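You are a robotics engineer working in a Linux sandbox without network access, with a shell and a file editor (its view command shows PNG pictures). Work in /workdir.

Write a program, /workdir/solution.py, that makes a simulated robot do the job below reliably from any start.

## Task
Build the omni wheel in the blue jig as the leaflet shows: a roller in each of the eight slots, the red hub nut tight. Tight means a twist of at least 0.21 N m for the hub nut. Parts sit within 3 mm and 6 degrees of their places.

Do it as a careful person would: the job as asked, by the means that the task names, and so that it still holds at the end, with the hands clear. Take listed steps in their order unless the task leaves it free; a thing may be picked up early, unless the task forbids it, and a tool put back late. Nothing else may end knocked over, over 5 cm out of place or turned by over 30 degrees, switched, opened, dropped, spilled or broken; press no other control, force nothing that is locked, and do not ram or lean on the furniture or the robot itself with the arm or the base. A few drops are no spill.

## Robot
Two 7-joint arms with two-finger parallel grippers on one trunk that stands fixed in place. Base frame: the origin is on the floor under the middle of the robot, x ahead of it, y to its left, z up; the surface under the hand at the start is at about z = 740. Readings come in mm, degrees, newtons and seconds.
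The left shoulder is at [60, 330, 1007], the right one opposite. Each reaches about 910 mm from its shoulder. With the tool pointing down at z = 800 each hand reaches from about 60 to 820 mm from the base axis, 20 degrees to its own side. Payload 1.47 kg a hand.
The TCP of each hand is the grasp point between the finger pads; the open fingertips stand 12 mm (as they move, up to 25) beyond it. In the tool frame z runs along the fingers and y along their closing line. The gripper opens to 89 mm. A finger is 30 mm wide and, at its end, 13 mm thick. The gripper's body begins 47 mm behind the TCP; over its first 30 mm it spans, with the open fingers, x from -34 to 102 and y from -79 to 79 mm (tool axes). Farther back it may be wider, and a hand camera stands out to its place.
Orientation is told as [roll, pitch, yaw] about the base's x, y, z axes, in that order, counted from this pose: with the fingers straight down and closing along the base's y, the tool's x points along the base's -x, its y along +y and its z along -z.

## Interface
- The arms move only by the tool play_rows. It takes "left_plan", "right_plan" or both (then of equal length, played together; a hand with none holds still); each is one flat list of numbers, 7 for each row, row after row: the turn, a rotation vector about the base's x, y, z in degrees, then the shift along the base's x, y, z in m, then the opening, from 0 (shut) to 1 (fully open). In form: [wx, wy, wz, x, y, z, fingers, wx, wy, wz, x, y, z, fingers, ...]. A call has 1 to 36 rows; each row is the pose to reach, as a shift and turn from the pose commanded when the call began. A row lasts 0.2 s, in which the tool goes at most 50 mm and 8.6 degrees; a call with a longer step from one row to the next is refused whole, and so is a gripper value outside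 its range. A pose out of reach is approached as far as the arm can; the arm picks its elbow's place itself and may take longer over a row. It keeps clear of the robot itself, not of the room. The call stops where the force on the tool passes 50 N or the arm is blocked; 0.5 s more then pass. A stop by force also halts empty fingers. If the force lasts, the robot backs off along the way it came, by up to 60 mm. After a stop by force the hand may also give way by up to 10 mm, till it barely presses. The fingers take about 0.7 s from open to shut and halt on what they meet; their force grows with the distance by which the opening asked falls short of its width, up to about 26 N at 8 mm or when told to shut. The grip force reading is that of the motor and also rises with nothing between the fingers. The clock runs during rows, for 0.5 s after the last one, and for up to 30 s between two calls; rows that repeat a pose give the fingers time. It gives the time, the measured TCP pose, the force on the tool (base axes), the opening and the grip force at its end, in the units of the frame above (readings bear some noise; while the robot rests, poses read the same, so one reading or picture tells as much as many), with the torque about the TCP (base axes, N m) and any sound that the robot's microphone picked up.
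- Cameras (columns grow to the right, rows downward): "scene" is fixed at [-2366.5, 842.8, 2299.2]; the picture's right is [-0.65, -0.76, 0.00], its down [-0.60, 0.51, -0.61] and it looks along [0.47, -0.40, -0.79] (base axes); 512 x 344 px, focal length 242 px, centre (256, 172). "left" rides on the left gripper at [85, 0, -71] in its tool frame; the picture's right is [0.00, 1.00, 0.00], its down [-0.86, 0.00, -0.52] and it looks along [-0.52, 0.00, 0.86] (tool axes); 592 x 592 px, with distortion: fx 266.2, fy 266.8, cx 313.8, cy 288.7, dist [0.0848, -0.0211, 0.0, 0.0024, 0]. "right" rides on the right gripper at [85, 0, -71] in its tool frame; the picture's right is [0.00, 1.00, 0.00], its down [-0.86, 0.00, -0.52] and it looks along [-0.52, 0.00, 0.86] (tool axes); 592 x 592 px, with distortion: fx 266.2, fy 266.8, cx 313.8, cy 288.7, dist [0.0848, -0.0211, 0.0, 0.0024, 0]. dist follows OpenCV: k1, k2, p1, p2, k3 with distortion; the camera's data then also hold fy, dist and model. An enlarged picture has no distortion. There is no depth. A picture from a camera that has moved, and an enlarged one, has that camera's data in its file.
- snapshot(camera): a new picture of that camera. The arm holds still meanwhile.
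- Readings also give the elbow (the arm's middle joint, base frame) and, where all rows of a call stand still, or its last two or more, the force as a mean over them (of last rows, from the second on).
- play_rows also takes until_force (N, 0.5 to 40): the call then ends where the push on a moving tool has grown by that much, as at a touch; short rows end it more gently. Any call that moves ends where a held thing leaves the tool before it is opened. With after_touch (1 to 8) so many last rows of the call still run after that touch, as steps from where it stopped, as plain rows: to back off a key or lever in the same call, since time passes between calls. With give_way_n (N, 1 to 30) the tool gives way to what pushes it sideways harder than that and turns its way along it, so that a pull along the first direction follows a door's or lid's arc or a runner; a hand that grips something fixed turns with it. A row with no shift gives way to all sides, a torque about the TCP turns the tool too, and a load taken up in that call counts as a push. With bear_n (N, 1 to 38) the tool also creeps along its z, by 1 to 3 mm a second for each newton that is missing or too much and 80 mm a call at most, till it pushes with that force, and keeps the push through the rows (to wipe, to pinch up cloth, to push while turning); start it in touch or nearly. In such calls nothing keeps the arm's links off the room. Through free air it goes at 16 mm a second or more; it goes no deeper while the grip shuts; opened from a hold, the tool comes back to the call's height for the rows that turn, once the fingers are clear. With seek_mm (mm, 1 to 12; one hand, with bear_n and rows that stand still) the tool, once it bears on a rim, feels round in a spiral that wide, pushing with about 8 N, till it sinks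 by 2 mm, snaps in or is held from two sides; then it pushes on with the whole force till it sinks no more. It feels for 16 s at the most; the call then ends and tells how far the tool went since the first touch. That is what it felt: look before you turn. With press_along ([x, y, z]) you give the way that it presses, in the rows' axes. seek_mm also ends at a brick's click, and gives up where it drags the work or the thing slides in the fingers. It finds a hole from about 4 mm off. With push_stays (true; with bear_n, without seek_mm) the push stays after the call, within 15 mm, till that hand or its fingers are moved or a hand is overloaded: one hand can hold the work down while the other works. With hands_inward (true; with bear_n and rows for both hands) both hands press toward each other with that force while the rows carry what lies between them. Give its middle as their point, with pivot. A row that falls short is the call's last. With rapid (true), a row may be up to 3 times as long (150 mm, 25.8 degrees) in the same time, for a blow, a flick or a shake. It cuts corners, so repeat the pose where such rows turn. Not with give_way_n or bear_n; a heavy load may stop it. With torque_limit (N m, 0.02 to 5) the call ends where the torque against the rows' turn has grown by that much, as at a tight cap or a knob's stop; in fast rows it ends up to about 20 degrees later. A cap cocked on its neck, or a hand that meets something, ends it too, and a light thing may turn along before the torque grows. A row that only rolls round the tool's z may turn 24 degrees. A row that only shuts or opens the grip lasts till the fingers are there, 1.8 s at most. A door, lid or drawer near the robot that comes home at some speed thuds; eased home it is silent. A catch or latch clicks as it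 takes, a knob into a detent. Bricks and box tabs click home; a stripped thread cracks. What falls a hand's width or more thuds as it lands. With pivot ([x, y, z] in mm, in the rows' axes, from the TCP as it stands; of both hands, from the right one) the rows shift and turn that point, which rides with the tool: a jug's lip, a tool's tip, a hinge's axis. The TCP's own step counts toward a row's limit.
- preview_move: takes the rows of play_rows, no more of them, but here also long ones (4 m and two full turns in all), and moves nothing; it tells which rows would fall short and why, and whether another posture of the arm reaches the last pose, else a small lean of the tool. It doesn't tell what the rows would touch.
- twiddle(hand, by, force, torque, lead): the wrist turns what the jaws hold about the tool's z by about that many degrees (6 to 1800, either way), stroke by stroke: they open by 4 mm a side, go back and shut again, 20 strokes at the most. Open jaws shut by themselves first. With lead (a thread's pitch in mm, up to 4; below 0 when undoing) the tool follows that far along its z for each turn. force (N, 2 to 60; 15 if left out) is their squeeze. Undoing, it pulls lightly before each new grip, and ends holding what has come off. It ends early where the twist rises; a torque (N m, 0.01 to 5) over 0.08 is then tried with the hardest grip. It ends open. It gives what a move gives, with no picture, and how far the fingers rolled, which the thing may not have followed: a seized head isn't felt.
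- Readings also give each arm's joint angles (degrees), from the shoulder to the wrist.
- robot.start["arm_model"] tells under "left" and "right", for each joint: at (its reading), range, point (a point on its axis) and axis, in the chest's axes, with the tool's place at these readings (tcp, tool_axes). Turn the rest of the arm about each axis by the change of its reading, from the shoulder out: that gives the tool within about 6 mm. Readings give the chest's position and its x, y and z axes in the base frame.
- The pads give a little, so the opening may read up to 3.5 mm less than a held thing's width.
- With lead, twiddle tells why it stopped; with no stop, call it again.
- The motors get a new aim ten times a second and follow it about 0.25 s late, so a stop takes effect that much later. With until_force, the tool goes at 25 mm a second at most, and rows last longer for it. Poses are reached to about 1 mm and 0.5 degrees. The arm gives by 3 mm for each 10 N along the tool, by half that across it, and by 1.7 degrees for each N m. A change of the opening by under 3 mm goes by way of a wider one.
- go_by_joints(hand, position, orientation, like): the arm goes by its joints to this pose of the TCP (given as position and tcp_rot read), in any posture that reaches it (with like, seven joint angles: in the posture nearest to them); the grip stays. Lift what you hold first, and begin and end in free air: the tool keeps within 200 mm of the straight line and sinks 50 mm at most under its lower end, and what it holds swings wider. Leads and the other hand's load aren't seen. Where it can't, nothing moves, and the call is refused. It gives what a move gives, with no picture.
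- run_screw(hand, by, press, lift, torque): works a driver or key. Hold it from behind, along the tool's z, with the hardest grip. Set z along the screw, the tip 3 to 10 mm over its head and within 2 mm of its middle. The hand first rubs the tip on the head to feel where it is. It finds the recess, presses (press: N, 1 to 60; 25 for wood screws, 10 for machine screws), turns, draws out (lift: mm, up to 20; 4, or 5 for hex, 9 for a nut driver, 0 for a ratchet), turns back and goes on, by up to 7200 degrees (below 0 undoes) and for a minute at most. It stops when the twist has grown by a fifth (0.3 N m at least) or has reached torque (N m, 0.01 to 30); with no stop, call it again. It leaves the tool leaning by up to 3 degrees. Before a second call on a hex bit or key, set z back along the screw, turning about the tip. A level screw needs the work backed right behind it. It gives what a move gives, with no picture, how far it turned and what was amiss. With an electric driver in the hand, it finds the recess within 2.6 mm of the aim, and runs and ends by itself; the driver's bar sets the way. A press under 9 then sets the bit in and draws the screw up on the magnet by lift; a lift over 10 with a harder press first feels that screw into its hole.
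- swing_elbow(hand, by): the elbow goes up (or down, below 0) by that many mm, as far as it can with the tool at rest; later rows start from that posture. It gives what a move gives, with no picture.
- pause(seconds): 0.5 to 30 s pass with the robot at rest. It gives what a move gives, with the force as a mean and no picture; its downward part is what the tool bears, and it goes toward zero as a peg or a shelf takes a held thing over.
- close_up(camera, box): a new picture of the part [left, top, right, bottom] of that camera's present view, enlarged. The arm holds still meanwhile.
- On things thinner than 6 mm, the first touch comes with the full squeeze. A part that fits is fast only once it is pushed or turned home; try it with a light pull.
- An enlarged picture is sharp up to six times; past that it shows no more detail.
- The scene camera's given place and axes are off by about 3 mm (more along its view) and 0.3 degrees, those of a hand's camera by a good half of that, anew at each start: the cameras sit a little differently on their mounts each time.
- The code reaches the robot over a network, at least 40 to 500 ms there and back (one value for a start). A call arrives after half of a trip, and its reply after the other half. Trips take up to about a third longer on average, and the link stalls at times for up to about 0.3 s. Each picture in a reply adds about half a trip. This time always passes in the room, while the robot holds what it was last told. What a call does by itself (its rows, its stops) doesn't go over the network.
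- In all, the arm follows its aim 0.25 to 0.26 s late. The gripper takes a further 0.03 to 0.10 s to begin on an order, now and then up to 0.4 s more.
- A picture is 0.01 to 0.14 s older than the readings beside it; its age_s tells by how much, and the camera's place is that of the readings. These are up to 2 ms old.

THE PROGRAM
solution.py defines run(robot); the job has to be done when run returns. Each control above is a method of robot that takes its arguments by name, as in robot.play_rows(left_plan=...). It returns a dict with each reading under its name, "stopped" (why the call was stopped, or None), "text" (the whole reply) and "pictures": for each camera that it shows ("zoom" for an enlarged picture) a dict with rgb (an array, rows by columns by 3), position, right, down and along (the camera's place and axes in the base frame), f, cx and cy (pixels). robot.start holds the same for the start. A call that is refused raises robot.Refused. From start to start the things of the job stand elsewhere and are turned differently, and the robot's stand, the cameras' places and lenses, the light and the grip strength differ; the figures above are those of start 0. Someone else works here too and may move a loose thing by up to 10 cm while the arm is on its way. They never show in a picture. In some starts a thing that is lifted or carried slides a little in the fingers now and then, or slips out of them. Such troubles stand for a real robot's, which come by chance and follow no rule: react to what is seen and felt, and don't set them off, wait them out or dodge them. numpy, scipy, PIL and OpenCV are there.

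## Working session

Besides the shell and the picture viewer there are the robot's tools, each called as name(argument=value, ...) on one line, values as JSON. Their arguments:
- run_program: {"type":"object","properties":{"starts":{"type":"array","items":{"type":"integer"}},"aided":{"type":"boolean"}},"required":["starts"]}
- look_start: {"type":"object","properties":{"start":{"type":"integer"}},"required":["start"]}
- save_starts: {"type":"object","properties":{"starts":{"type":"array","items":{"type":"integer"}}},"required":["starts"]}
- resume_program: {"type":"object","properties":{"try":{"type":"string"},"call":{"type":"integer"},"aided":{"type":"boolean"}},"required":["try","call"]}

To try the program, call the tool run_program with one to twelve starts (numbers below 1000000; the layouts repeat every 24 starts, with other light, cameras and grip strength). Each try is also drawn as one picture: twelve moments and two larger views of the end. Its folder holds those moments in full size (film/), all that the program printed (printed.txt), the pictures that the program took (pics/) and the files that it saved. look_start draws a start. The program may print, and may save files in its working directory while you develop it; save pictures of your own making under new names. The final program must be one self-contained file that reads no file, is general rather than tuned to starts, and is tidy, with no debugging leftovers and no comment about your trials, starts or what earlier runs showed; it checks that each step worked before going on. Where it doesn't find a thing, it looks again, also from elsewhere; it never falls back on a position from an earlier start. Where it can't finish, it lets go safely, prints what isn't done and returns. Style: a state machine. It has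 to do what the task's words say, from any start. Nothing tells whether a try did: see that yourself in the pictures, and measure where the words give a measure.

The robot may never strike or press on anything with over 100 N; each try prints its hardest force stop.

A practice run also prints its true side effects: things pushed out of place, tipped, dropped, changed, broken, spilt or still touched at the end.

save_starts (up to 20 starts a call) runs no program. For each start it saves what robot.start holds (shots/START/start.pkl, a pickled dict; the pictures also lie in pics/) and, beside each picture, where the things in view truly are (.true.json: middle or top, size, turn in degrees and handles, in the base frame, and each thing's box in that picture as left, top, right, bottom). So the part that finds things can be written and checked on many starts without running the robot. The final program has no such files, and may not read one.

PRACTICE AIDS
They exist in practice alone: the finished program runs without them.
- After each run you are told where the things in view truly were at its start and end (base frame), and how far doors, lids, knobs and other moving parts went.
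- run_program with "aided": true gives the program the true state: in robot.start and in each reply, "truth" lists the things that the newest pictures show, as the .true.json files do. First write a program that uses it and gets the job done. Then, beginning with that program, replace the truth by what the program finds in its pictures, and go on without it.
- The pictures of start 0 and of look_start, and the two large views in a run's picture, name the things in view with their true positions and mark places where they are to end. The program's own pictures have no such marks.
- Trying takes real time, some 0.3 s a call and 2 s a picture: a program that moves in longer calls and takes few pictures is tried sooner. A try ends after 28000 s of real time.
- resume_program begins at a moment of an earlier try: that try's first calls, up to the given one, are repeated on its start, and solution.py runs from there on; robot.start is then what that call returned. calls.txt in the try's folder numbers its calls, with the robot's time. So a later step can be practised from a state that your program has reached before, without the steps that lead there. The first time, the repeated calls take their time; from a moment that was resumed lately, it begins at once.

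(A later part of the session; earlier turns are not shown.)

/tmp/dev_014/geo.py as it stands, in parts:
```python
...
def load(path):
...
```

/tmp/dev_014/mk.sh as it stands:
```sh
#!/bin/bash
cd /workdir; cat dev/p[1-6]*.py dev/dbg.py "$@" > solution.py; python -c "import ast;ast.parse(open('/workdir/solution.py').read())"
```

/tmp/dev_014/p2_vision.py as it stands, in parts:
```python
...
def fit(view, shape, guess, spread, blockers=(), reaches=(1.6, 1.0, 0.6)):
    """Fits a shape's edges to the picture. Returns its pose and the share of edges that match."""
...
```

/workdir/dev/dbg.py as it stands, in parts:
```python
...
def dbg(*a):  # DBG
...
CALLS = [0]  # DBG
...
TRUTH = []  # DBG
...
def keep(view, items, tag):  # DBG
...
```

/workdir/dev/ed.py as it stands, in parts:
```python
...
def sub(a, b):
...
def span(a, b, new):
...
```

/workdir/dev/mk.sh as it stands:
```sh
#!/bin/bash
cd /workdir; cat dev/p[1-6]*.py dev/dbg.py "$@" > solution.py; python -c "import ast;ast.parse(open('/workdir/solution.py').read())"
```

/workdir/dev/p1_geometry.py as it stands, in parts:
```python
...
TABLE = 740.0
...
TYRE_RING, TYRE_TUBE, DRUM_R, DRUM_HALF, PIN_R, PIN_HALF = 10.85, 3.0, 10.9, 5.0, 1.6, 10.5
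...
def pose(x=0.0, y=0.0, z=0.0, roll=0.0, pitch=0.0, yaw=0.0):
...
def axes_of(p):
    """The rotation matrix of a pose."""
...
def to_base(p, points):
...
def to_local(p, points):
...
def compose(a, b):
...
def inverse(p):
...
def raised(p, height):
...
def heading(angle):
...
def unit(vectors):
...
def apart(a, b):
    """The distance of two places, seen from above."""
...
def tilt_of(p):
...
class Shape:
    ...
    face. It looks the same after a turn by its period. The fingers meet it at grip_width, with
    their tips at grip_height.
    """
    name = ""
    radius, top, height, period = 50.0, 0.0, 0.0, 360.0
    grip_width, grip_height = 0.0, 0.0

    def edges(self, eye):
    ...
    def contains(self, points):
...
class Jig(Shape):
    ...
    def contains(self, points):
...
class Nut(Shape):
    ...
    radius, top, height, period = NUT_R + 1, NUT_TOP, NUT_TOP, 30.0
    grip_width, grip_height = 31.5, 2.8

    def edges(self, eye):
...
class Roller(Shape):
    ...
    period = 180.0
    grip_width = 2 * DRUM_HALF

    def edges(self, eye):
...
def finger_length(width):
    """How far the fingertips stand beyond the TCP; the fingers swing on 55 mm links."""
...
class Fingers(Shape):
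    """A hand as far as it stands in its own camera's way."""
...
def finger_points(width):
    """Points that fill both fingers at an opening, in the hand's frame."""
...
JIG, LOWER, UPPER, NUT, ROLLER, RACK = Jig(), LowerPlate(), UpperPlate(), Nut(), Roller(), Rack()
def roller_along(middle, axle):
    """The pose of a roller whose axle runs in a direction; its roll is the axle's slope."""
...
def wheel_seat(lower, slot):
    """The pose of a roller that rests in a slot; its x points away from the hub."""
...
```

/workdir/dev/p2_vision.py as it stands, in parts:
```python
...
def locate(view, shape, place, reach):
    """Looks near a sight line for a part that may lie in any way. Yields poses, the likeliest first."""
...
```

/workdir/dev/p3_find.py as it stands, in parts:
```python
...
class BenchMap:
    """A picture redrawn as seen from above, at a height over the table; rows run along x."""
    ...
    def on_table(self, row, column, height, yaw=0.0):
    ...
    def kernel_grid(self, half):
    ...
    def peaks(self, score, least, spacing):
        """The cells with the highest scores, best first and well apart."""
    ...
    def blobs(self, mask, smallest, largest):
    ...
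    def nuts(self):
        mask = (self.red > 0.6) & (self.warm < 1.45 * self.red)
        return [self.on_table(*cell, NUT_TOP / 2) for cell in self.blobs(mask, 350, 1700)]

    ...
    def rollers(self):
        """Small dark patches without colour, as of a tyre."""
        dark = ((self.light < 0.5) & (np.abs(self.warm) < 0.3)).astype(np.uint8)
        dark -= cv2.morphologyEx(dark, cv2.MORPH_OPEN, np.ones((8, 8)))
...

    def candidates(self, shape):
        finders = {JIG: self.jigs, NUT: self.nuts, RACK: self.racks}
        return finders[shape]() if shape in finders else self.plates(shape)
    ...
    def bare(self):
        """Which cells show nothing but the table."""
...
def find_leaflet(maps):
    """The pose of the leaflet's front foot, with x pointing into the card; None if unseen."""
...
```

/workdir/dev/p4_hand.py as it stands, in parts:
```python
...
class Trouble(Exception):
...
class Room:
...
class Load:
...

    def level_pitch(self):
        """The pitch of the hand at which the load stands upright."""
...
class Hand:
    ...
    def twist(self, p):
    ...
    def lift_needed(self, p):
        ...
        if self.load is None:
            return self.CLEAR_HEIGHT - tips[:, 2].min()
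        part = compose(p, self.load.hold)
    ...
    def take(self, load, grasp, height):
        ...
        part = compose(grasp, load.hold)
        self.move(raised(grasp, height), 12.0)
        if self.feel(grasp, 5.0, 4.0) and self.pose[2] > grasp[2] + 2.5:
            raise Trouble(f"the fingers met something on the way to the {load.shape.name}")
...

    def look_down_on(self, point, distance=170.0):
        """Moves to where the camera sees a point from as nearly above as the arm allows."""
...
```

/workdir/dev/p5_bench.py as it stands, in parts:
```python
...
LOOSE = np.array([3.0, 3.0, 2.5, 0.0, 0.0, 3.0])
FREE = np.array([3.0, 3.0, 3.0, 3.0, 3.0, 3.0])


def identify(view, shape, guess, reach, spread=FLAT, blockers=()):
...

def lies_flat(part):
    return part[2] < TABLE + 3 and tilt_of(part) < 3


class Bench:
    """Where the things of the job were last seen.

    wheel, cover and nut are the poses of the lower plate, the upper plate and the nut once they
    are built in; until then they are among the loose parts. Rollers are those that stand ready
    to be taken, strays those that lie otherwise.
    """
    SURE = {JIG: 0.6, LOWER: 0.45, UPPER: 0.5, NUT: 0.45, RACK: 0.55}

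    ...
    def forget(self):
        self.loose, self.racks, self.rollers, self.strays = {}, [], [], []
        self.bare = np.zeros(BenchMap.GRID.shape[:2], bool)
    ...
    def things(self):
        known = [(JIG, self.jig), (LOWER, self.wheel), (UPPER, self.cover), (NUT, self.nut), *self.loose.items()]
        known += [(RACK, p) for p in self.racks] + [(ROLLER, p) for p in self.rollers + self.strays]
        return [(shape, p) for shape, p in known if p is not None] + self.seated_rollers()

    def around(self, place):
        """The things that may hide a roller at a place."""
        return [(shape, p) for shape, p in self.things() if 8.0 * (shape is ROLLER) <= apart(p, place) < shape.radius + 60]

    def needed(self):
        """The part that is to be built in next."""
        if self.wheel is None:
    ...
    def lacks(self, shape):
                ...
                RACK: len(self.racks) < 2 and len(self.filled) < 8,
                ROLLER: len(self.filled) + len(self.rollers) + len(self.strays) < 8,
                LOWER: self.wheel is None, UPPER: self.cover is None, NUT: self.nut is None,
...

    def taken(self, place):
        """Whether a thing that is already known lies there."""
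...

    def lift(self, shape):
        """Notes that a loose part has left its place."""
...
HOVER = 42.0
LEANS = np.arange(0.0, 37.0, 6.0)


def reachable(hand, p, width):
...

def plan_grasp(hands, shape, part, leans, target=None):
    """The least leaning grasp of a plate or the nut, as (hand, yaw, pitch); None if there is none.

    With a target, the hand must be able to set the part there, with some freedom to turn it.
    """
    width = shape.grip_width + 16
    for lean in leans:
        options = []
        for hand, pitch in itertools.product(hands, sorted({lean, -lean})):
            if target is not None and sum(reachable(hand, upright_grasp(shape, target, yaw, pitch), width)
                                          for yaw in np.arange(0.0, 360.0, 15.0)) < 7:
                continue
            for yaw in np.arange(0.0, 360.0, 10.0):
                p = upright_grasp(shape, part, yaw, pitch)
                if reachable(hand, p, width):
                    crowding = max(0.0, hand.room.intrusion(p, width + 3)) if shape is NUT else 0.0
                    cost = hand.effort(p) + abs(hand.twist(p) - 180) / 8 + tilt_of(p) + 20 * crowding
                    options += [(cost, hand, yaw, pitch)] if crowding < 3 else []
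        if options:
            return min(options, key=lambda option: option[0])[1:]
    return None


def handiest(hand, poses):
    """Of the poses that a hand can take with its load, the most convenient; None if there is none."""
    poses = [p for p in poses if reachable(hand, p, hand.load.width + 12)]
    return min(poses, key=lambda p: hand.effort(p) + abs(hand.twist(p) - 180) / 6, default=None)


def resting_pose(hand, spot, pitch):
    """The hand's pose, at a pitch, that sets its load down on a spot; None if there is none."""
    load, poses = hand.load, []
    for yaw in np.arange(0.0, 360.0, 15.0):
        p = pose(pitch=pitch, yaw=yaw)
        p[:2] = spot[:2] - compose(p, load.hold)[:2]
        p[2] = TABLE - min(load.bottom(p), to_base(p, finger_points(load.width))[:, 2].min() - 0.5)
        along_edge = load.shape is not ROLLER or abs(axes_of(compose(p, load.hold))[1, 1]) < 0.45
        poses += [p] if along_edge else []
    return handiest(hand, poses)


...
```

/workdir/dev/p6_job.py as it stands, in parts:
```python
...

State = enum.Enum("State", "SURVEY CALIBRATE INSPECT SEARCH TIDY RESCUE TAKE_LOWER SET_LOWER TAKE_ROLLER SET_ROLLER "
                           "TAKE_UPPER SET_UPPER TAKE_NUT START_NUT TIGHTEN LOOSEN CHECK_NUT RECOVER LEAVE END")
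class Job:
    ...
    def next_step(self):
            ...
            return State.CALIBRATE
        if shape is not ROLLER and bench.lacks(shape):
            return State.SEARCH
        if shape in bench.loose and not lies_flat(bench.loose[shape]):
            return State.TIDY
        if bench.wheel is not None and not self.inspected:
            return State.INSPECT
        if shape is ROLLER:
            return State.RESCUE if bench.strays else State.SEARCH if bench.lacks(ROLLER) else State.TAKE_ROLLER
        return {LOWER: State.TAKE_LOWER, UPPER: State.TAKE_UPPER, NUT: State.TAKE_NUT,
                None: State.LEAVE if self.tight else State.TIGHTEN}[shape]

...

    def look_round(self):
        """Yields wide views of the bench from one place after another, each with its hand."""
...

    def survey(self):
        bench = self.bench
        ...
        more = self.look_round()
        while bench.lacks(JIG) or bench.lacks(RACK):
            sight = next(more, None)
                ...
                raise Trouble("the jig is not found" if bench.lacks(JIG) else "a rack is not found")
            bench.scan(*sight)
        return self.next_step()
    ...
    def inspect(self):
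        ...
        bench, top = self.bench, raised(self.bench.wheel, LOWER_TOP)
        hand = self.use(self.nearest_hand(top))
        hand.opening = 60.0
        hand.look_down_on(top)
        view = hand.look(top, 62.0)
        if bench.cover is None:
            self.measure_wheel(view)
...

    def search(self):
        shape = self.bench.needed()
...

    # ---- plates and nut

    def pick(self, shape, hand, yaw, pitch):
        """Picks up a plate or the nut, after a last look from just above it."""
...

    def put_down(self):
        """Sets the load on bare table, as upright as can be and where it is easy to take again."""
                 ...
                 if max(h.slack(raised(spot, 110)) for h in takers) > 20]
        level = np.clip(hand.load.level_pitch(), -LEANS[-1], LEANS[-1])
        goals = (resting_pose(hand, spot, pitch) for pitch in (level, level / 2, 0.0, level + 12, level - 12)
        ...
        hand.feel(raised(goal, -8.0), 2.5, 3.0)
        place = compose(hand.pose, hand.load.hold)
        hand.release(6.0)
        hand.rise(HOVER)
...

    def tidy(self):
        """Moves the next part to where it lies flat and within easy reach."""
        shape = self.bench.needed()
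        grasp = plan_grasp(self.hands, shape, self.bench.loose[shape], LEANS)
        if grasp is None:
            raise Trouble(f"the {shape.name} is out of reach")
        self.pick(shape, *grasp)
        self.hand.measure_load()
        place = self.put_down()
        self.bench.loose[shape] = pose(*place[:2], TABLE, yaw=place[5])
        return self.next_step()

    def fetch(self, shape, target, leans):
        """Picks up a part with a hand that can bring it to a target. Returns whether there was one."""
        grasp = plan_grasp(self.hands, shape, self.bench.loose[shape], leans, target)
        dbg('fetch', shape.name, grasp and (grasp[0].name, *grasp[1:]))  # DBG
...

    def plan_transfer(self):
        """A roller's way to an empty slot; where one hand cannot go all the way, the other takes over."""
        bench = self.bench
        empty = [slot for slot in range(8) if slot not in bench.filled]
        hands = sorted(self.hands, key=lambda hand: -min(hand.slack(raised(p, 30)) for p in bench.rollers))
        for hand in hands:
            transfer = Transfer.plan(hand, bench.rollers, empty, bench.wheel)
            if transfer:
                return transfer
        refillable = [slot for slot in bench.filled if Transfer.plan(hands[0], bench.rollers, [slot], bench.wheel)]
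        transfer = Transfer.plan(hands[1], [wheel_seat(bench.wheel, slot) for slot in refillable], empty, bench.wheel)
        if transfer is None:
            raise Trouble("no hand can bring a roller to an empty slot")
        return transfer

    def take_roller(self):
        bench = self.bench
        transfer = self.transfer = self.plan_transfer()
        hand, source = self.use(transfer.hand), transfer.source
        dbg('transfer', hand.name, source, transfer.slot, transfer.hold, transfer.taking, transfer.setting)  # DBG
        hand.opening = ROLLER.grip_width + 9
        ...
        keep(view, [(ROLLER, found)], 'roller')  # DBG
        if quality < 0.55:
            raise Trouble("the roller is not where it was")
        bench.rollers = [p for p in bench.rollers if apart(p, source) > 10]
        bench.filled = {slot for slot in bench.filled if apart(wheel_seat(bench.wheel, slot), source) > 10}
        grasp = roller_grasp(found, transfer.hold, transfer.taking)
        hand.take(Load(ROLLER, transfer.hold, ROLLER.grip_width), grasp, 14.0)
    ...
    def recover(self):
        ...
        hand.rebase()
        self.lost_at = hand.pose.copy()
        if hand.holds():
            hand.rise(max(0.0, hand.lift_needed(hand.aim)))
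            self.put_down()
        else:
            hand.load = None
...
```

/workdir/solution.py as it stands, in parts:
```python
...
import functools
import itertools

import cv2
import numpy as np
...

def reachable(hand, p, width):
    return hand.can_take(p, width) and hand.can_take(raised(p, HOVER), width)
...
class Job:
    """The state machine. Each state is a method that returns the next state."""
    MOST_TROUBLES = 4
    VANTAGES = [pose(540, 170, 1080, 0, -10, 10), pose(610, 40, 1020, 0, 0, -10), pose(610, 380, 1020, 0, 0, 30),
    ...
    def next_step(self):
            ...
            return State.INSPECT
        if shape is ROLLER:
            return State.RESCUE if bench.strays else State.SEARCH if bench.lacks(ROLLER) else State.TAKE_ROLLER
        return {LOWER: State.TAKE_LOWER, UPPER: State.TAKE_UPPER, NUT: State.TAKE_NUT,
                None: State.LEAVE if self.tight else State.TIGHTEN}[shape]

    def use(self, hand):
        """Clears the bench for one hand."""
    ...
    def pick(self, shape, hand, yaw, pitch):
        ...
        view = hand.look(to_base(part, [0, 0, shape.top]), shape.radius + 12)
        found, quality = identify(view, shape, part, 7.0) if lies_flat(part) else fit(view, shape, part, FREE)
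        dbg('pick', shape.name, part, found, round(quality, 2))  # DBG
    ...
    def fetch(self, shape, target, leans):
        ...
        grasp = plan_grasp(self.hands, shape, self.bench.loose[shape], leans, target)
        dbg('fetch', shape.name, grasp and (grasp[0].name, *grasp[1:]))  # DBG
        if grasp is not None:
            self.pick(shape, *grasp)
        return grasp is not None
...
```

View /tmp/m.png

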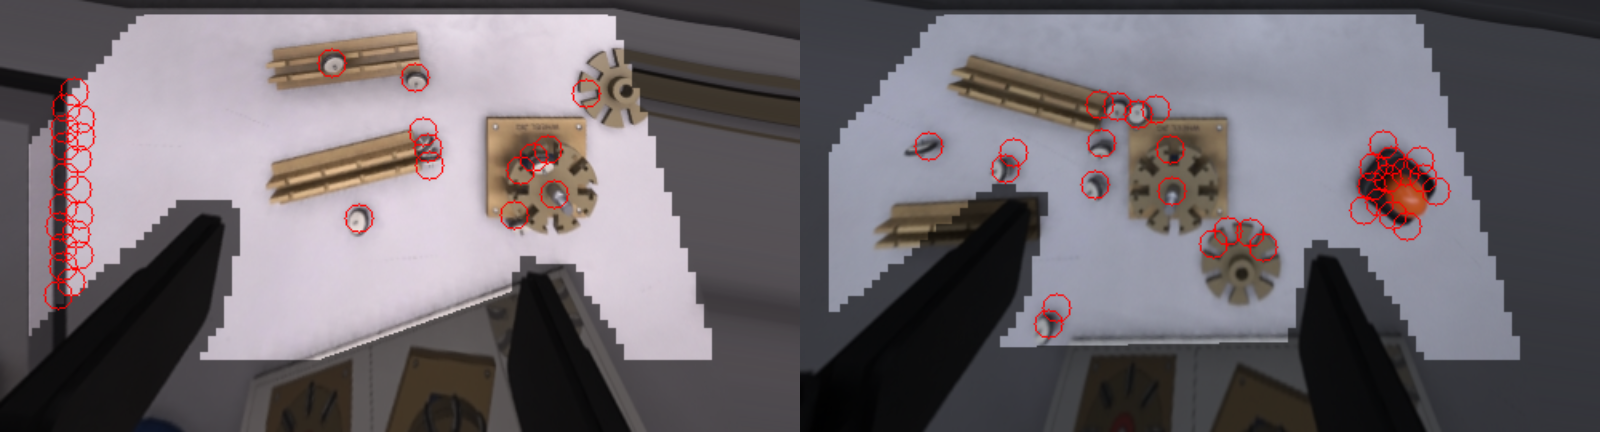

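```bash
cd /workdir && python - <<'E'
import sys; sys.path.insert(0,'dev')
from ed import *
span('''        dark = ((self.light < 0.5) & (np.abs(self.warm) < 0.3))''','''    def candidates''','''        dark = (self.light < 0.5) & (np.abs(self.warm) < 0.3) & self.valid
        _, patches, stats, _ = cv2.connectedComponentsWithStats(dark.astype(np.uint8))
        dark &= (stats[:, 4] * self.STEP ** 2 < 1200)[patches]
        disc = np.hypot(*self.kernel_grid(16)) < 16
        score = cv2.filter2D(np.float32(dark), -1, disc / disc.sum())
        return [self.on_table(*cell, 12.0) for cell in self.peaks(score, 0.05, 28)]

''')
E
cat > /tmp/a.py <<'E'
exec(open('/workdir/dev/t.py').read())
import time
ims=[]
for s in (0,3):
  for k in (1,3,7):
    d=pickle.load(open(f'/workdir/runs/015_start{s}/drop{k}.pkl','rb'))
    pic=d[0]['pictures']['right']
    v=V(pic,d[3],[(Fingers(d[2]),d[1])])
    m=BenchMap(v,10.0)
    room=Room(); room.leaflet=find_leaflet([BenchMap(v,1.0)])
    m.valid&=~room.meets_leaflet(m.points,5)&(m.points[...,0]>486)&(m.points[...,0]<920)&(m.points[...,1]>-585)
    C=m.rollers()
    T=[np.array(t['centre']) for t in d[0]['truth'] if t['name']=='wheel roller' and t['centre'][2]>700]
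    def off(c,t):
        q=v.eye+(t-v.eye)*(752-v.eye[2])/(t[2]-v.eye[2]); return apart(c,q)
    print(s,k,len(C),[(round(min(off(c,t) for c in C)),int(np.argmin([off(c,t) for c in C]))) for t in T])
    if k==7:
        for c in C:
            t0=time.time()
            L=locate(v,ROLLER,raised(c,12),16)
            F=[fit(v,ROLLER,p,[3,3,5,10,10,10],(),(2.5,1.6,1.0,0.6)) for p in L[:6]]
            p,q=max(F,key=lambda f:f[1])
            t=min(T,key=lambda t:off(c,t))
            print('   ',c[:2],roller_along(p,axes_of(p)[:,1]),round(q,2),'truth',t,round(time.time()-t0,1))
E
python /tmp/a.py
```

```text
0 1 19 [(1, 9), (6, 3), (4, 2), (3, 0), (4, 6), (4, 7), (4, 4)]
0 3 19 [(6, 1), (10, 0), (4, 4), (3, 3), (10, 1), (4, 7), (4, 5)]
0 7 21 [(8, 1), (10, 0), (1, 4), (3, 3), (10, 1), (1, 8), (11, 6)]
    [666.82  45.08] [677.8   56.73 750.94  45.     0.   -78.54] 0.72 truth [646.  32. 796.] 3.0
    [654.89 -86.12] [655.18 -90.22 739.59   3.45   0.   126.68] 0.68 truth [648. -91. 754.] 3.2
    [712.54  72.91] [675.4   46.76 818.     9.03   0.    29.8 ] 0.65 truth [646.  32. 796.] 3.8
    [ 565.44 -102.02] [ 565.7  -100.32  763.53   57.44    0.   -102.51] 0.77 truth [ 569. -101.  750.] 3.3
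    [ 547.55 -205.39] [ 544.17 -199.35  766.01   47.36    0.    -50.14] 0.72 truth [ 543. -198.  772.] 3.3
    [662.84  72.91] [637.12  26.09 810.35  55.2    0.   -86.31] 0.75 truth [646.  32. 796.] 3.6
    [738.38  21.23] [719.61  16.42 783.43  49.8    0.   -81.48] 0.59 truth [750.  27. 750.] 3.7
    [585.32 112.67] [575.15 114.23 737.98  39.56   0.    -7.63] 0.5 truth [646.  32. 796.] 4.2
    [ 742.36 -171.59] [ 749.54 -174.35  746.03   55.99    0.     96.7 ] 0.85 truth [ 745. -173.  750.] 4.4
    [541.58 136.52] [544.17 132.96 738.07  34.4    0.   -57.53] 0.47 truth [646.  32. 796.] 4.5
    [ 633.02 -104.01] [648.46 -91.08 750.6    8.79   0.   126.69] 0.7 truth [648. -91. 754.] 4.5
    [ 531.64 -143.76] [ 534.9  -153.48  749.03    8.66    0.    -83.01] 0.64 truth [ 569. -101.  750.] 4.7
    [611.16 124.59] [ 578.04   83.86  832.35   69.54    0.   -105.01] 0.47 truth [646.  32. 796.] 4.7
    [740.37  74.9 ] [671.36  43.77 823.17   8.66   0.    29.37] 0.66 truth [750.  27. 750.] 4.3
    [563.45  94.78] [571.26 106.15 750.78  39.08   0.    -8.51] 0.47 truth [646.  32. 796.] 4.1
    [682.72  21.23] [677.12  17.8  762.92  34.76   0.   -24.84] 0.67 truth [646.  32. 796.] 4.3
    [569.41 150.44] [570.47 131.51 786.01   5.43   0.   158.77] 0.54 truth [646.  32. 796.] 4.5
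    [609.17 152.42] [ 588.76  100.46  809.21   67.43    0.   -110.38] 0.44 truth [646.  32. 796.] 4.0
    [674.77 -66.24] [672.89 -82.64 737.14  20.69   0.   -81.99] 0.64 truth [664. -84. 753.] 3.6
    [829.82  -4.61] [798.63   3.27 781.5   46.8    0.   -67.52] 0.71 truth [750.  27. 750.] 4.1
    [537.61 108.69] [ 533.04   92.03  804.97   41.68    0.   -121.27] 0.36 truth [646.  32. 796.] 4.3
3 1 16 [(4, 1), (4, 5), (2, 3), (3, 2), (57, 10), (11, 10), (9, 4)]
3 3 18 [(6, 2), (4, 6), (4, 0), (3, 3), (2, 1), (69, 16), (23, 16), (9, 5)]
3 7 19 [(6, 4), (4, 7), (4, 0), (2, 2), (5, 1), (9, 6), (5, 3)]
    [ 601.23 -223.28] [ 600.09 -221.9   761.7    52.62    0.    -51.74] 0.72 truth [ 604. -227.  750.] 4.1
    [ 680.75 -364.42] [ 684.71 -374.56  746.14   60.38    0.    148.49] 0.7 truth [ 680. -371.  750.] 4.4
    [ 700.63 -251.11] [ 709.25 -255.5   744.65   60.29    0.   -172.89] 0.73 truth [ 703. -254.  750.] 4.4
    [ 873.58 -310.75] [ 882.86 -317.93  746.17   70.03    0.    135.31] 0.72 truth [ 877. -317.  750.] 4.4
    [ 648.95 -243.15] [ 659.51 -245.98  748.36   62.21    0.    -70.09] 0.73 truth [ 656. -246.  750.] 3.9
    [ 708.58 -155.68] [ 716.41 -156.26  746.69   34.37    0.    140.02] 0.62 truth [ 703. -254.  750.] 3.7
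    [ 652.92 -459.84] [ 655.93 -472.53  746.79    0.94    0.     91.93] 0.72 truth [ 650. -466.  754.] 3.4
    [ 611.17 -195.44] [ 605.92 -194.55  762.82   63.69    0.     69.4 ] 0.92 truth [ 610. -199.  750.] 3.7
    [760.27 -58.27] [762.82 -65.94 739.12  61.13   0.   -98.97] 0.53 truth [ 703. -254.  750.] 3.5
    [ 774.19 -104.  ] [774.72 -99.65 738.79  47.47   0.   -40.62] 0.58 truth [ 703. -254.  750.] 3.9
    [ 656.9  -157.67] [ 658.26 -174.94  749.1    20.56    0.    -71.94] 0.62 truth [ 610. -199.  750.] 3.7
    [780.15 -38.4 ] [767.53 -40.4  760.05  31.33   0.    64.04] 0.57 truth [ 703. -254.  750.] 3.8
    [ 802.02 -102.01] [ 767.25  -98.38  804.84   45.59    0.   -110.62] 0.58 truth [ 703. -254.  750.] 3.2
    [ 613.16 -249.12] [ 587.56 -229.32  811.8    23.34    0.   -130.13] 0.62 truth [ 604. -227.  750.] 3.3
    [809.97 -38.4 ] [760.02 -41.3  791.34  53.02   0.    28.39] 0.55 truth [ 703. -254.  750.] 3.8
    [750.33 -88.09] [753.94 -98.58 771.93  23.97   0.   124.44] 0.62 truth [ 703. -254.  750.] 3.0
    [ 664.85 -485.69] [ 663.2  -487.34  733.3     0.99    0.     91.45] 0.73 truth [ 650. -466.  754.] 3.7
    [782.14 -76.17] [783.74 -71.42 775.95   0.19   0.    96.71] 0.61 truth [ 703. -254.  750.] 3.7
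    [823.89 -84.12] [786.23 -71.18 773.28   0.87   0.   -83.46] 0.59 truth [ 703. -254.  750.] 3.0
```

```bash
cd /workdir && rm -rf /tmp/dev_017 && cp -r dev /tmp/dev_017 && python - <<'E'
import sys; sys.path.insert(0,'dev')
from ed import *

# ---- bench
sub('''    wheel, cover and nut are the poses of the lower plate, the upper plate and the nut once they
    are built in; until then they are among the loose parts. Rollers are those that stand ready
    to be taken, strays those that lie otherwise.
''','''    wheel, cover and nut are the poses of the lower plate, the upper plate and the nut once they
    are built in; until then they are among the loose parts. Rollers are those in the racks; one
    that has strayed from there is a loose part.
''')
sub('''SURE = {JIG: 0.6, LOWER: 0.45, UPPER: 0.5, NUT: 0.45, RACK: 0.55}''','''SURE = {JIG: 0.6, LOWER: 0.45, UPPER: 0.5, NUT: 0.45, RACK: 0.5, ROLLER: 0.55}''')
sub('''self.loose, self.racks, self.rollers, self.strays = {}, [], [], []''','''self.loose, self.racks, self.rollers = {}, [], []''')
sub('''[(ROLLER, p) for p in self.rollers + self.strays]''','''[(ROLLER, p) for p in self.rollers]''')
sub('''len(self.filled) + len(self.rollers) + len(self.strays) < 8''','''len(self.filled) + len(self.rollers) < 8''')
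span('''    def around(self, place):''','''    def needed(self):''','''    def around(self, place):
        """The things that may hide a part at a place, but for a roller that is right there."""
        return [(shape, p) for shape, p in self.things()
                if 8.0 * (shape is ROLLER) <= np.linalg.norm(p[:3] - place[:3]) < shape.radius + 90]

''')
sub('''    def lift(self, shape):''','''    def suspects(self, view, shape):
        """The places in a wide view where a part might lie askew."""
        chart = BenchMap(view, 12.0)
        chart.valid &= ~self.room.meets_leaflet(chart.points, 5.0) & (np.abs(chart.points[..., 0] - 700) < 215)
        rays = unit(chart.points - view.eye)
        for other, p in self.things():
            if other is ROLLER:
                chart.valid &= np.linalg.norm(np.cross(rays, p[:3] - view.eye), axis=-1) > ROLLER.radius + 1
        return chart.candidates(shape)

    def has_room_for(self, shape, p):
        """Whether a part could be there, without being inside the table or another thing."""
        points = to_base(p, shape.body)
        inside = [other.contains(to_local(q, points)) for other, q in self.things()]
        return np.mean(np.any([points[:, 2] < TABLE - 1, *inside], axis=0)) < 0.35

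    def make_out(self, view, shape, place, reach):
        """Notes a loose part if a view shows it near a place, however it lies."""
        guesses, fits = [], []
        for p in locate(view, shape, place, reach):
            if len(guesses) < 14 and not any(alike(shape, p, other) for other in guesses):
                guesses.append(p)
                fits.append(fit(view, shape, p, ASKEW, reaches=(3.0, 2.5, 1.6, 1.0)))
        fits = sorted((f for f in fits if self.has_room_for(shape, f[0])), key=lambda f: -f[1])[:3]
        fits = [fit(view, shape, p, ASKEW, self.around(p)) for p, _ in fits]
        dbg('make_out', shape.name, place[:2], [(p, round(q, 2)) for p, q in fits])  # DBG
        stash(view, shape, place, reach, self)  # DBG
        found, quality = max(fits, key=lambda f: f[1], default=(None, 0.0))
        if quality > self.SURE[shape] and self.has_room_for(shape, found):
            keep(view, [(shape, found)], 'made')  # DBG
            self.loose[shape] = roller_along(found, axes_of(found)[:, 1]) if shape is ROLLER else found
            self.chart_tops()

    def lift(self, shape):''')
sub('''FREE = np.array([3.0, 3.0, 3.0, 3.0, 3.0, 3.0])
''','''FREE = np.array([3.0, 3.0, 3.0, 3.0, 3.0, 3.0])
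ASKEW = np.array([5.0, 5.0, 8.0, 10.0, 10.0, 10.0])
''')
sub('''def lies_flat(part):
    return part[2] < TABLE + 3 and tilt_of(part) < 3
''','''def lies_flat(part):
    return part[2] < TABLE + 3 and tilt_of(part) < 3


def axis_of(shape, part):
    return axes_of(part)[:, 1 if shape is ROLLER else 2]


def alike(shape, a, b):
    return np.linalg.norm(a[:3] - b[:3]) < 6 and axis_of(shape, a) @ axis_of(shape, b) > 0.97
''')
sub('''finders = {JIG: self.jigs, NUT: self.nuts, RACK: self.racks}''','''finders = {JIG: self.jigs, NUT: self.nuts, RACK: self.racks, ROLLER: self.rollers}''')
sub('''self.blobs(mask, 350, 1700)''','''self.blobs(mask, 150, 1700)''')

span('''def plan_grasp(hands, shape, part, leans, target=None):''','''def handiest(hand, poses):''','''def plan_grasp(hands, shape, part, leans, target=None):
    """The least leaning grasp of a plate or the nut, as (hand, pose); None if there is none.

    With a target, the hand must be able to set the part there, with some freedom to turn it.
    """
    width = shape.grip_width + 16
    for lean in leans:
        options = []
        for hand, pitch in itertools.product(hands, sorted({lean, -lean})):
            if target is not None and sum(reachable(hand, upright_grasp(shape, target, yaw, pitch), width)
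                                          for yaw in np.arange(0.0, 360.0, 15.0)) < 7:
                continue
            for yaw in np.arange(0.0, 360.0, 10.0):
                p = upright_grasp(shape, part, yaw, pitch)
                if reachable(hand, p, width) and (shape is not NUT or hand.room.intrusion(p, width + 3) < 0):
                    options.append((hand.effort(p) + abs(hand.twist(p) - 180) / 8 + tilt_of(p), hand, p))
        if options:
            return min(options, key=lambda option: option[0])[1:]
    return None


def plan_rim_grasp(hands, shape, part):
    """A grasp across the rim of a roller or the nut, as (hand, pose); None if there is none.

    The best is one from which the hand, by leaning, can set the part down upright.
    """
    axis, middle = axis_of(shape, part), to_base(part, [0, 0, shape.top / 2])
    width, room, options = shape.rim_width, hands[0].room, []
    for yaw in np.degrees(np.arctan2(axis[1], axis[0])) + np.arange(0.0, 360.0, 15.0):
        skew = abs(axis @ heading(yaw + 90))
        for pitch, along, deep in itertools.product(np.arange(-36.0, 37.0, 9.0), np.arange(-9.0, 10.0, 3.0),
                                                    (1.5, 3.0, 4.5, 7.0)) if skew < 0.6 else ():
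            p = pose(pitch=pitch, yaw=yaw)
            p[:3] = middle - to_base(p, [along, 0, deep - finger_length(width)])
            tightness = max(room.intrusion(p, width + 3), room.intrusion(p, width + 10))
            if tightness < -0.6:
                load = Load(shape, compose(inverse(p), part), width)
                level = pose(pitch=load.level_pitch())
                cost = (4 * max(0.0, abs(level[4]) - MOST_LEAN) + 15 * max(0.0, load.bottom(level) - load.underside(level))
                        + 40 * skew + 10 * max(0.0, 4.5 - deep) + 8 * max(0.0, tightness + 1.5)
                        + (abs(pitch) + abs(level[4]) + abs(along)) / 4)
                options += [(cost + hand.effort(p) / 4 + abs(hand.twist(p) - 180) / 30, hand, p) for hand in hands]
    options.sort(key=lambda option: option[0])
    return next(((hand, p) for _, hand, p in options if reachable(hand, p, width + 10)), None)


''')
sub('''LEANS = np.arange(0.0, 37.0, 6.0)
''','''LEANS = np.arange(0.0, 37.0, 6.0)
MOST_LEAN = 42.0
''')
sub('''        p[2] = TABLE - min(load.bottom(p), to_base(p, finger_points(load.width))[:, 2].min() - 0.5)
''','''        p[2] = TABLE - load.underside(p)
''')
sub('''    def level_pitch(self):''','''    def underside(self, hand_pose):
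        """The height at which the load or the fingers would meet the table."""
        return min(self.bottom(hand_pose), to_base(hand_pose, finger_points(self.width))[:, 2].min() - 0.5)

    def level_pitch(self):''')
sub('''    their tips at grip_height.
    """
    name = ""
    radius, top, height, period = 50.0, 0.0, 0.0, 360.0
    grip_width, grip_height = 0.0, 0.0
''','''    their tips at grip_height, or across its rim at rim_width.
    """
    name = ""
    radius, top, height, period = 50.0, 0.0, 0.0, 360.0
    grip_width, grip_height, rim_width = 0.0, 0.0, 0.0
''')
sub('''    grip_width, grip_height = 31.5, 2.8
''','''    grip_width, grip_height, rim_width = 31.5, 2.8, 31.5
''')
sub('''    grip_width = 2 * DRUM_HALF
''','''    grip_width, rim_width = 2 * DRUM_HALF, 2 * radius
''')

# ---- hand
sub('''            return self.CLEAR_HEIGHT - tips[:, 2].min()''','''            return max(self.CLEAR_HEIGHT, self.room.highest(p, 60.0) + 10) - tips[:, 2].min()''')
sub('''        self.move(raised(grasp, height), 12.0)
        if self.feel''','''        slope = axes_of(part)[:, 2] if load.shape in (LOWER, UPPER) else np.array([0.0, 0.0, 1.0])
        self.move(grasp + pose(*height * slope), 12.0)
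        if self.feel''')
span('''    def look_down_on(self, point, distance=170.0):''',None,'''    def best_viewpoint(self, point, distance):
        """The pose from which the camera sees a point from as nearly above as the arm allows, or None."""
        def slant(p):
            eye = to_base(p, self.eye)
            return np.degrees(np.arctan2(apart(eye, point), eye[2] - point[2]))

        options = self.viewpoints(point, distance) or self.viewpoints(point, distance + 90, (6.0, 28.0, 36.0))
        return min(options, key=lambda p: slant(p) + 0.7 * self.effort(p), default=None)
''')

# ---- job
sub('''SEARCH TIDY RESCUE TAKE_LOWER''','''SEARCH TIDY TAKE_LOWER''')
span('''        if shape is not ROLLER and bench.lacks(shape):''','''        return {LOWER: State.TAKE_LOWER''','''        if shape is not ROLLER and bench.lacks(shape):
            return State.SEARCH
        if shape in bench.loose and not bench.lies_ready(shape):
            return State.TIDY
        if bench.wheel is not None and not self.inspected:
            return State.INSPECT
        if bench.lacks(shape):
            return State.SEARCH
''')
sub('''return {LOWER: State.TAKE_LOWER, UPPER: State.TAKE_UPPER, NUT: State.TAKE_NUT,
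                None''','''return {LOWER: State.TAKE_LOWER, ROLLER: State.TAKE_ROLLER, UPPER: State.TAKE_UPPER, NUT: State.TAKE_NUT,
                None''')
sub('''    def taken(self, place):''','''    def lies_ready(self, shape):
        """Whether a loose part can be taken in the way in which it is built in."""
        part = self.loose[shape]
        if shape is not ROLLER:
            return lies_flat(part)
        return part[3] < 14 and self.room.intrusion(roller_grasp(part, roller_hold(0.0), (0, 0, 0)), 20.0) < -0.5

    def taken(self, place):''')
span('''    def look_round(self):''','''    def survey(self):''','''    def look_down_on(self, place, distance):
        """Brings a camera over a place. Returns its hand; None if the place is out of reach."""
        hand = self.use(self.nearest_hand(place))
        hand.opening = Hand.OPEN
        viewpoint = hand.best_viewpoint(place, distance)
        if viewpoint is None:
            return None
        hand.travel(viewpoint)
        return hand

    def look_round(self):
        """Yields wide views of the bench from one place after another, each with its hand."""
        if self.lost_at is not None and self.look_down_on(self.lost_at, 270.0):
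            yield self.hand, self.hand.snapshot()
        for vantage, hand in itertools.product(self.VANTAGES[1:] + self.VANTAGES[:1], self.hands):
            self.use(hand).opening = Hand.OPEN
            hand.travel(vantage * [1, hand.side, 1, 1, 1, hand.side])
            yield hand, hand.snapshot()

''')
span('''        while bench.lacks(JIG) or bench.lacks(RACK):''','''            bench.scan(*sight)''','''        while bench.lacks(JIG):
            sight = next(more, None)
            if sight is None:
                raise Trouble("the jig is not found")
''')
sub('''        hand = self.use(self.nearest_hand(top))
        hand.opening = 60.0
        hand.look_down_on(top)
        view = hand.look(top, 62.0)
''','''        if not self.look_down_on(top, 170.0):
            raise Trouble("no camera can be brought over the wheel")
        view = self.hand.look(top, 62.0)
''')
span('''    def search(self):''','''    # ---- plates and nut''','''    def examine(self, shape, place):
        """Looks from nearby whether a part lies, in whatever way, near a place."""
        place, reach = pose(*place[:2], TABLE + 20), 15 + 1.1 * shape.radius
        if self.look_down_on(place, 140 + 2 * shape.radius):
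            self.bench.bare |= BenchMap(self.hand.snapshot(), 10.0).bare()
            self.bench.make_out(self.hand.look(place, reach + shape.radius), shape, place, reach)

    def search(self):
        """Looks for the next part from one place after another, and closely at all that might be it."""
        bench, shape, examined = self.bench, self.bench.needed(), []
        likely = [p for p in (self.lost_at, bench.jig) if p is not None]
        for hand, view in self.look_round():
            bench.scan(hand, view)
            places = bench.suspects(view, shape)[:5]
            for place in likely + places if shape in (LOWER, UPPER) else places + likely:
                if bench.lacks(shape) and all(apart(place, other) > 0.8 * shape.radius for other in examined):
                    examined.append(place)
                    self.examine(shape, place)
            if not bench.lacks(shape):
                return self.next_step()
        raise Trouble(f"the {shape.name} is not found")

''')
span('''    def pick(self, shape, hand, yaw, pitch):''','''    def put_down(self):''','''    def pick(self, shape, hand, grasp):
        """Picks up a loose part, after a last look from just above it."""
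        bench, part = self.bench, self.bench.loose[shape]
        width, top = shape.rim_width or shape.grip_width, [0, 0, shape.top]
        flat = shape is not ROLLER and lies_flat(part)
        self.use(hand).opening = width + (16 if flat or not shape.rim_width else 10)
        hand.travel(raised(grasp, HOVER))
        view = hand.look(to_base(part, top), shape.radius + 12)
        if flat:
            found, quality = identify(view, shape, pose(*part[:2], TABLE, yaw=part[5]), 7.0)
        else:
            others = [thing for thing in bench.around(part) if thing[1] is not part]
            found, quality = fit(view, shape, part, FREE, others, (2.5, 1.6, 1.0, 0.6))
        dbg('pick', shape.name, part, found, round(quality, 2))  # DBG
        keep(view, [(shape, found)], 'pick')  # DBG
        if quality < Bench.SURE[shape] - 0.1 * (not flat):
            raise Trouble(f"the {shape.name} is not where it was")
        grasp = grasp + pose(*to_base(found, top) - to_base(part, top))
        height = 24.0 if shape.rim_width else max(14.0, shape.top + 10 - shape.grip_height, shape.height - shape.top)
        hand.take(Load(shape, compose(inverse(grasp), found), width), grasp, height)
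        hand.rise(15.0)
        bench.lift(shape)

''')
sub('''level = np.clip(hand.load.level_pitch(), -LEANS[-1], LEANS[-1])''','''level = np.clip(hand.load.level_pitch(), -MOST_LEAN - 6, MOST_LEAN + 6)''')
span('''    def tidy(self):''','''    def fetch(self''','''    def tidy(self):
        """Moves the next part to where it stands upright and within easy reach."""
        shape = self.bench.needed()
        part = self.bench.loose[shape]
        grasp = plan_rim_grasp(self.hands, shape, part) if shape.rim_width else plan_grasp(self.hands, shape, part, LEANS)
        dbg('tidy', shape.name, part, grasp and (grasp[0].name, grasp[1]))  # DBG
        if grasp is None:
            raise Trouble(f"the {shape.name} lies where the fingers cannot take it")
        self.pick(shape, *grasp)
        self.hand.measure_load()
        self.lost_at = self.put_down()
        self.examine(shape, self.lost_at)
        return self.next_step()

''')
sub('''        place = compose(hand.pose, hand.load.hold)
        hand.release(6.0)''','''        place = pose(*compose(hand.pose, hand.load.hold)[:2], TABLE)
        dbg('put down', compose(hand.pose, hand.load.hold))  # DBG
        hand.release(6.0)''')
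span('''    def plan_transfer(self):''','''        hand, source = self.use(transfer.hand)''','''    def plan_transfer(self):
        """A roller's way to an empty slot; where one hand cannot go all the way, the other takes over."""
        bench = self.bench
        sources = [bench.loose[ROLLER]] if ROLLER in bench.loose else bench.rollers
        empty = [slot for slot in range(8) if slot not in bench.filled]
        hands = sorted(self.hands, key=lambda hand: -min(hand.slack(raised(p, 30)) for p in sources))
        for hand in hands:
            transfer = Transfer.plan(hand, sources, empty, bench.wheel)
            if transfer:
                return transfer
        refillable = [slot for slot in bench.filled if Transfer.plan(hands[0], sources, [slot], bench.wheel)]
        return Transfer.plan(hands[1], [wheel_seat(bench.wheel, slot) for slot in refillable], empty, bench.wheel)

    def take_roller(self):
        bench = self.bench
        transfer = self.transfer = self.plan_transfer()
        if transfer is None:
            bench.loose.setdefault(ROLLER, None) or bench.loose.update({ROLLER: bench.rollers.pop()})
            return State.TIDY
''')
sub('''            bench.loose.setdefault(ROLLER, None) or bench.loose.update({ROLLER: bench.rollers.pop()})
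''','''            if ROLLER not in bench.loose:
                bench.loose[ROLLER] = bench.rollers.pop()
''')
sub('''        if quality < 0.55:
            raise Trouble("the roller is not where it was")
        bench.rollers = [p for p in bench.rollers if apart(p, source) > 10]
        bench.filled = {slot for slot in bench.filled if apart(wheel_seat(bench.wheel, slot), source) > 10}
''','''        if quality < Bench.SURE[ROLLER]:
            raise Trouble("the roller is not where it was")
        if source is bench.loose.get(ROLLER):
            bench.lift(ROLLER)
        bench.rollers = [p for p in bench.rollers if p is not source]
        bench.filled = {slot for slot in bench.filled if apart(wheel_seat(bench.wheel, slot), source) > 1}
''')
sub('''        self.lost_at = hand.pose.copy()
        if hand.holds():
            hand.rise(max(0.0, hand.lift_needed(hand.aim)))
            self.put_down()
''','''        self.lost_at = pose(*to_base(hand.pose, [0, 0, -40])[:2], TABLE)
        if hand.holds():
            hand.rise(max(0.0, hand.lift_needed(hand.aim)))
            self.lost_at = self.put_down()
''')
E
cat >> dev/dbg.py <<'E'
def stash(view, shape, place, reach, bench):  # DBG
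    d = dict(view.__dict__); d['rgb'] = view.rgb.astype(np.uint8); d['blockers'] = [(getattr(s, 'width', s.name), p) for s, p in view.blockers]  # DBG
    pickle.dump((d, shape.name, place, reach, [(s.name, p) for s, p in bench.things()], TRUTH[:]), open(f's{CALLS[0]:04d}.pkl', 'wb'))  # DBG
    for t in TRUTH[0] if TRUTH else ():  # DBG
        if shape.name.split()[0] in t['name'] and 'rack' not in t['name'] and apart(t['centre'], place) < reach + 30: dbg('     truth', t['centre'], t['yaw'], t['tilt'], t['foot_top_z'])  # DBG
E
grep -n "look_down_on\|strays\|RESCUE" dev/p*.py
```

```text
dev/p6_job.py:75:    def look_down_on(self, place, distance):
dev/p6_job.py:87:        if self.lost_at is not None and self.look_down_on(self.lost_at, 270.0):
dev/p6_job.py:177:        if not self.look_down_on(top, 170.0):
dev/p6_job.py:192:        if self.look_down_on(place, 140 + 2 * shape.radius):
```

```bash
cd /workdir && python - <<'E'
import sys; sys.path.insert(0,'dev')
from ed import *
sub('''def reachable(hand, p, width):''','''class Grasp(typing.NamedTuple):
    """A hand's pose on a part, with the part's width there and the opening to come with."""
    hand: Hand
    pose: np.ndarray
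    width: float
    opening: float


def reachable(hand, p, width):''')
sub('''import itertools
''','''import itertools
import typing
''')
sub('''plate or the nut, as (hand, pose); None''','''plate or the nut; None''')
sub('''roller or the nut, as (hand, pose); None''','''roller or the nut; None''')
sub('''                    options.append((hand.effort(p) + abs(hand.twist(p) - 180) / 8 + tilt_of(p), hand, p))
        if options:
            return min(options, key=lambda option: option[0])[1:]''','''                    options.append(Grasp(hand, p, shape.grip_width, width))
        if options:
            return min(options, key=lambda g: g.hand.effort(g.pose) + abs(g.hand.twist(g.pose) - 180) / 8 + tilt_of(g.pose))''')
sub('''next(((hand, p) for _, hand, p in options if''','''next((Grasp(hand, p, width, width + 10) for _, hand, p in options if''')
span('''    def pick(self, shape, hand, grasp):''','''        view = hand.look(to_base(part, top)''','''    def pick(self, shape, grasp):
        """Picks up a loose part, after a last look from just above it."""
        bench, part, hand = self.bench, self.bench.loose[shape], self.use(grasp.hand)
        flat, top = shape is not ROLLER and lies_flat(part), [0, 0, shape.top]
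        hand.opening = grasp.opening
        hand.travel(raised(grasp.pose, HOVER))
''')
sub('''identify(view, shape, pose(*part[:2], TABLE, yaw=part[5]), 7.0)''','''identify(view, shape, part, 7.0)''')
span('''        grasp = grasp + pose(*to_base(found, top)''','''        hand.rise(15.0)''','''        goal = grasp.pose + pose(*to_base(found, top) - to_base(part, top))
        hand.take(Load(shape, compose(inverse(goal), found), grasp.width), goal, 16.0 if shape is UPPER else 28.0)
''')
sub('''grasp and (grasp[0].name, grasp[1]))  # DBG
        if grasp is None:
            raise Trouble(f"the {shape.name} lies where the fingers cannot take it")
        self.pick(shape, *grasp)''','''grasp and (grasp[0].name, grasp[1]))  # DBG
        if grasp is None:
            raise Trouble(f"the {shape.name} lies where the fingers cannot take it")
        self.pick(shape, grasp)''')
sub('''grasp and (grasp[0].name, *grasp[1:]))  # DBG
        if grasp is not None:
            self.pick(shape, *grasp)''','''grasp and (grasp[0].name, grasp[1]))  # DBG
        if grasp is not None:
            self.pick(shape, grasp)''')
sub('''            self.loose[shape] = roller_along(found, axes_of(found)[:, 1]) if shape is ROLLER else found
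''','''            if shape is ROLLER:
                found = roller_along(found, axis_of(shape, found))
            elif lies_flat(found):
                found = pose(*found[:2], TABLE, yaw=found[5])
            self.loose[shape] = found
''')
sub('''    MOST_TROUBLES = 4''','''    MOST_TROUBLES = 10''')
E
cat > /tmp/x.py <<'E'

DROPS = {}
RNG = np.random.default_rng(5)
_play, _init = Hand.play, Job.__init__
def _new_init(self, robot):
    global RNG
    _init(self, robot)
    RNG = np.random.default_rng(int(abs(robot.start['left_position'][0] * 10)) + SEED)
    DROPS.update(PLAN(robot))
    dbg('PLAN', {k.name: v for k, v in DROPS.items()})
Job.__init__ = _new_init
ARMED = [False]
def _arm(name):
    old = getattr(Job, name)
    def new(self):
        ARMED[0] = True
        try: return old(self)
        finally: ARMED[0] = False
    setattr(Job, name, new)
for _n in ('set_lower', 'set_roller', 'set_upper', 'start_nut'): _arm(_n)
def _new_play(self, poses, **options):
    if ARMED[0] and self.load and DROPS.get(self.load.shape, 0) > 0 and not options and len(poses) > 6:
        DROPS[self.load.shape] -= 1
        k = int(RNG.integers(LOW(len(poses)), len(poses) - 3))
        rows, start = [], axes_of(self.aim).T
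        for i, p in enumerate(poses[:k + 3]):
            turn = Rotation.from_matrix(axes_of(p) @ start).as_rotvec(degrees=True)
            rows += [*turn, *(p[:3] - self.aim[:3]) / 1000, 0.0 if i < k else (self.load.width + 14) / 89]
        self.read(self.robot.play_rows(**{self.name + "_plan": [float(v) for v in rows]})); self.rebase()
        self.opening = self.load.width + 14
        dbg('DROP', self.load.shape.name, k, len(poses), compose(poses[k], self.load.hold))
        self.load = None
        raise Trouble('dropped')
    return _play(self, poses, **options)
Hand.play = _new_play
Job.MOST_TROUBLES = 11
_search = Job.search
def _new_search(self):
    try: return _search(self)
    except Trouble as t:
        if 'not found' in str(t): self.troubles += 20
        raise
Job.search = _new_search
E
cat > /tmp/y.py <<'E'
SEED = 0
LOW = lambda n: n // 4
def PLAN(robot):
    return {LOWER: 3, ROLLER: 3, UPPER: 2, NUT: 2}
E
dev/mk.sh /tmp/x.py /tmp/y.py; python -m pyflakes solution.py 2>/dev/null | head
```

```text
(no output)
```

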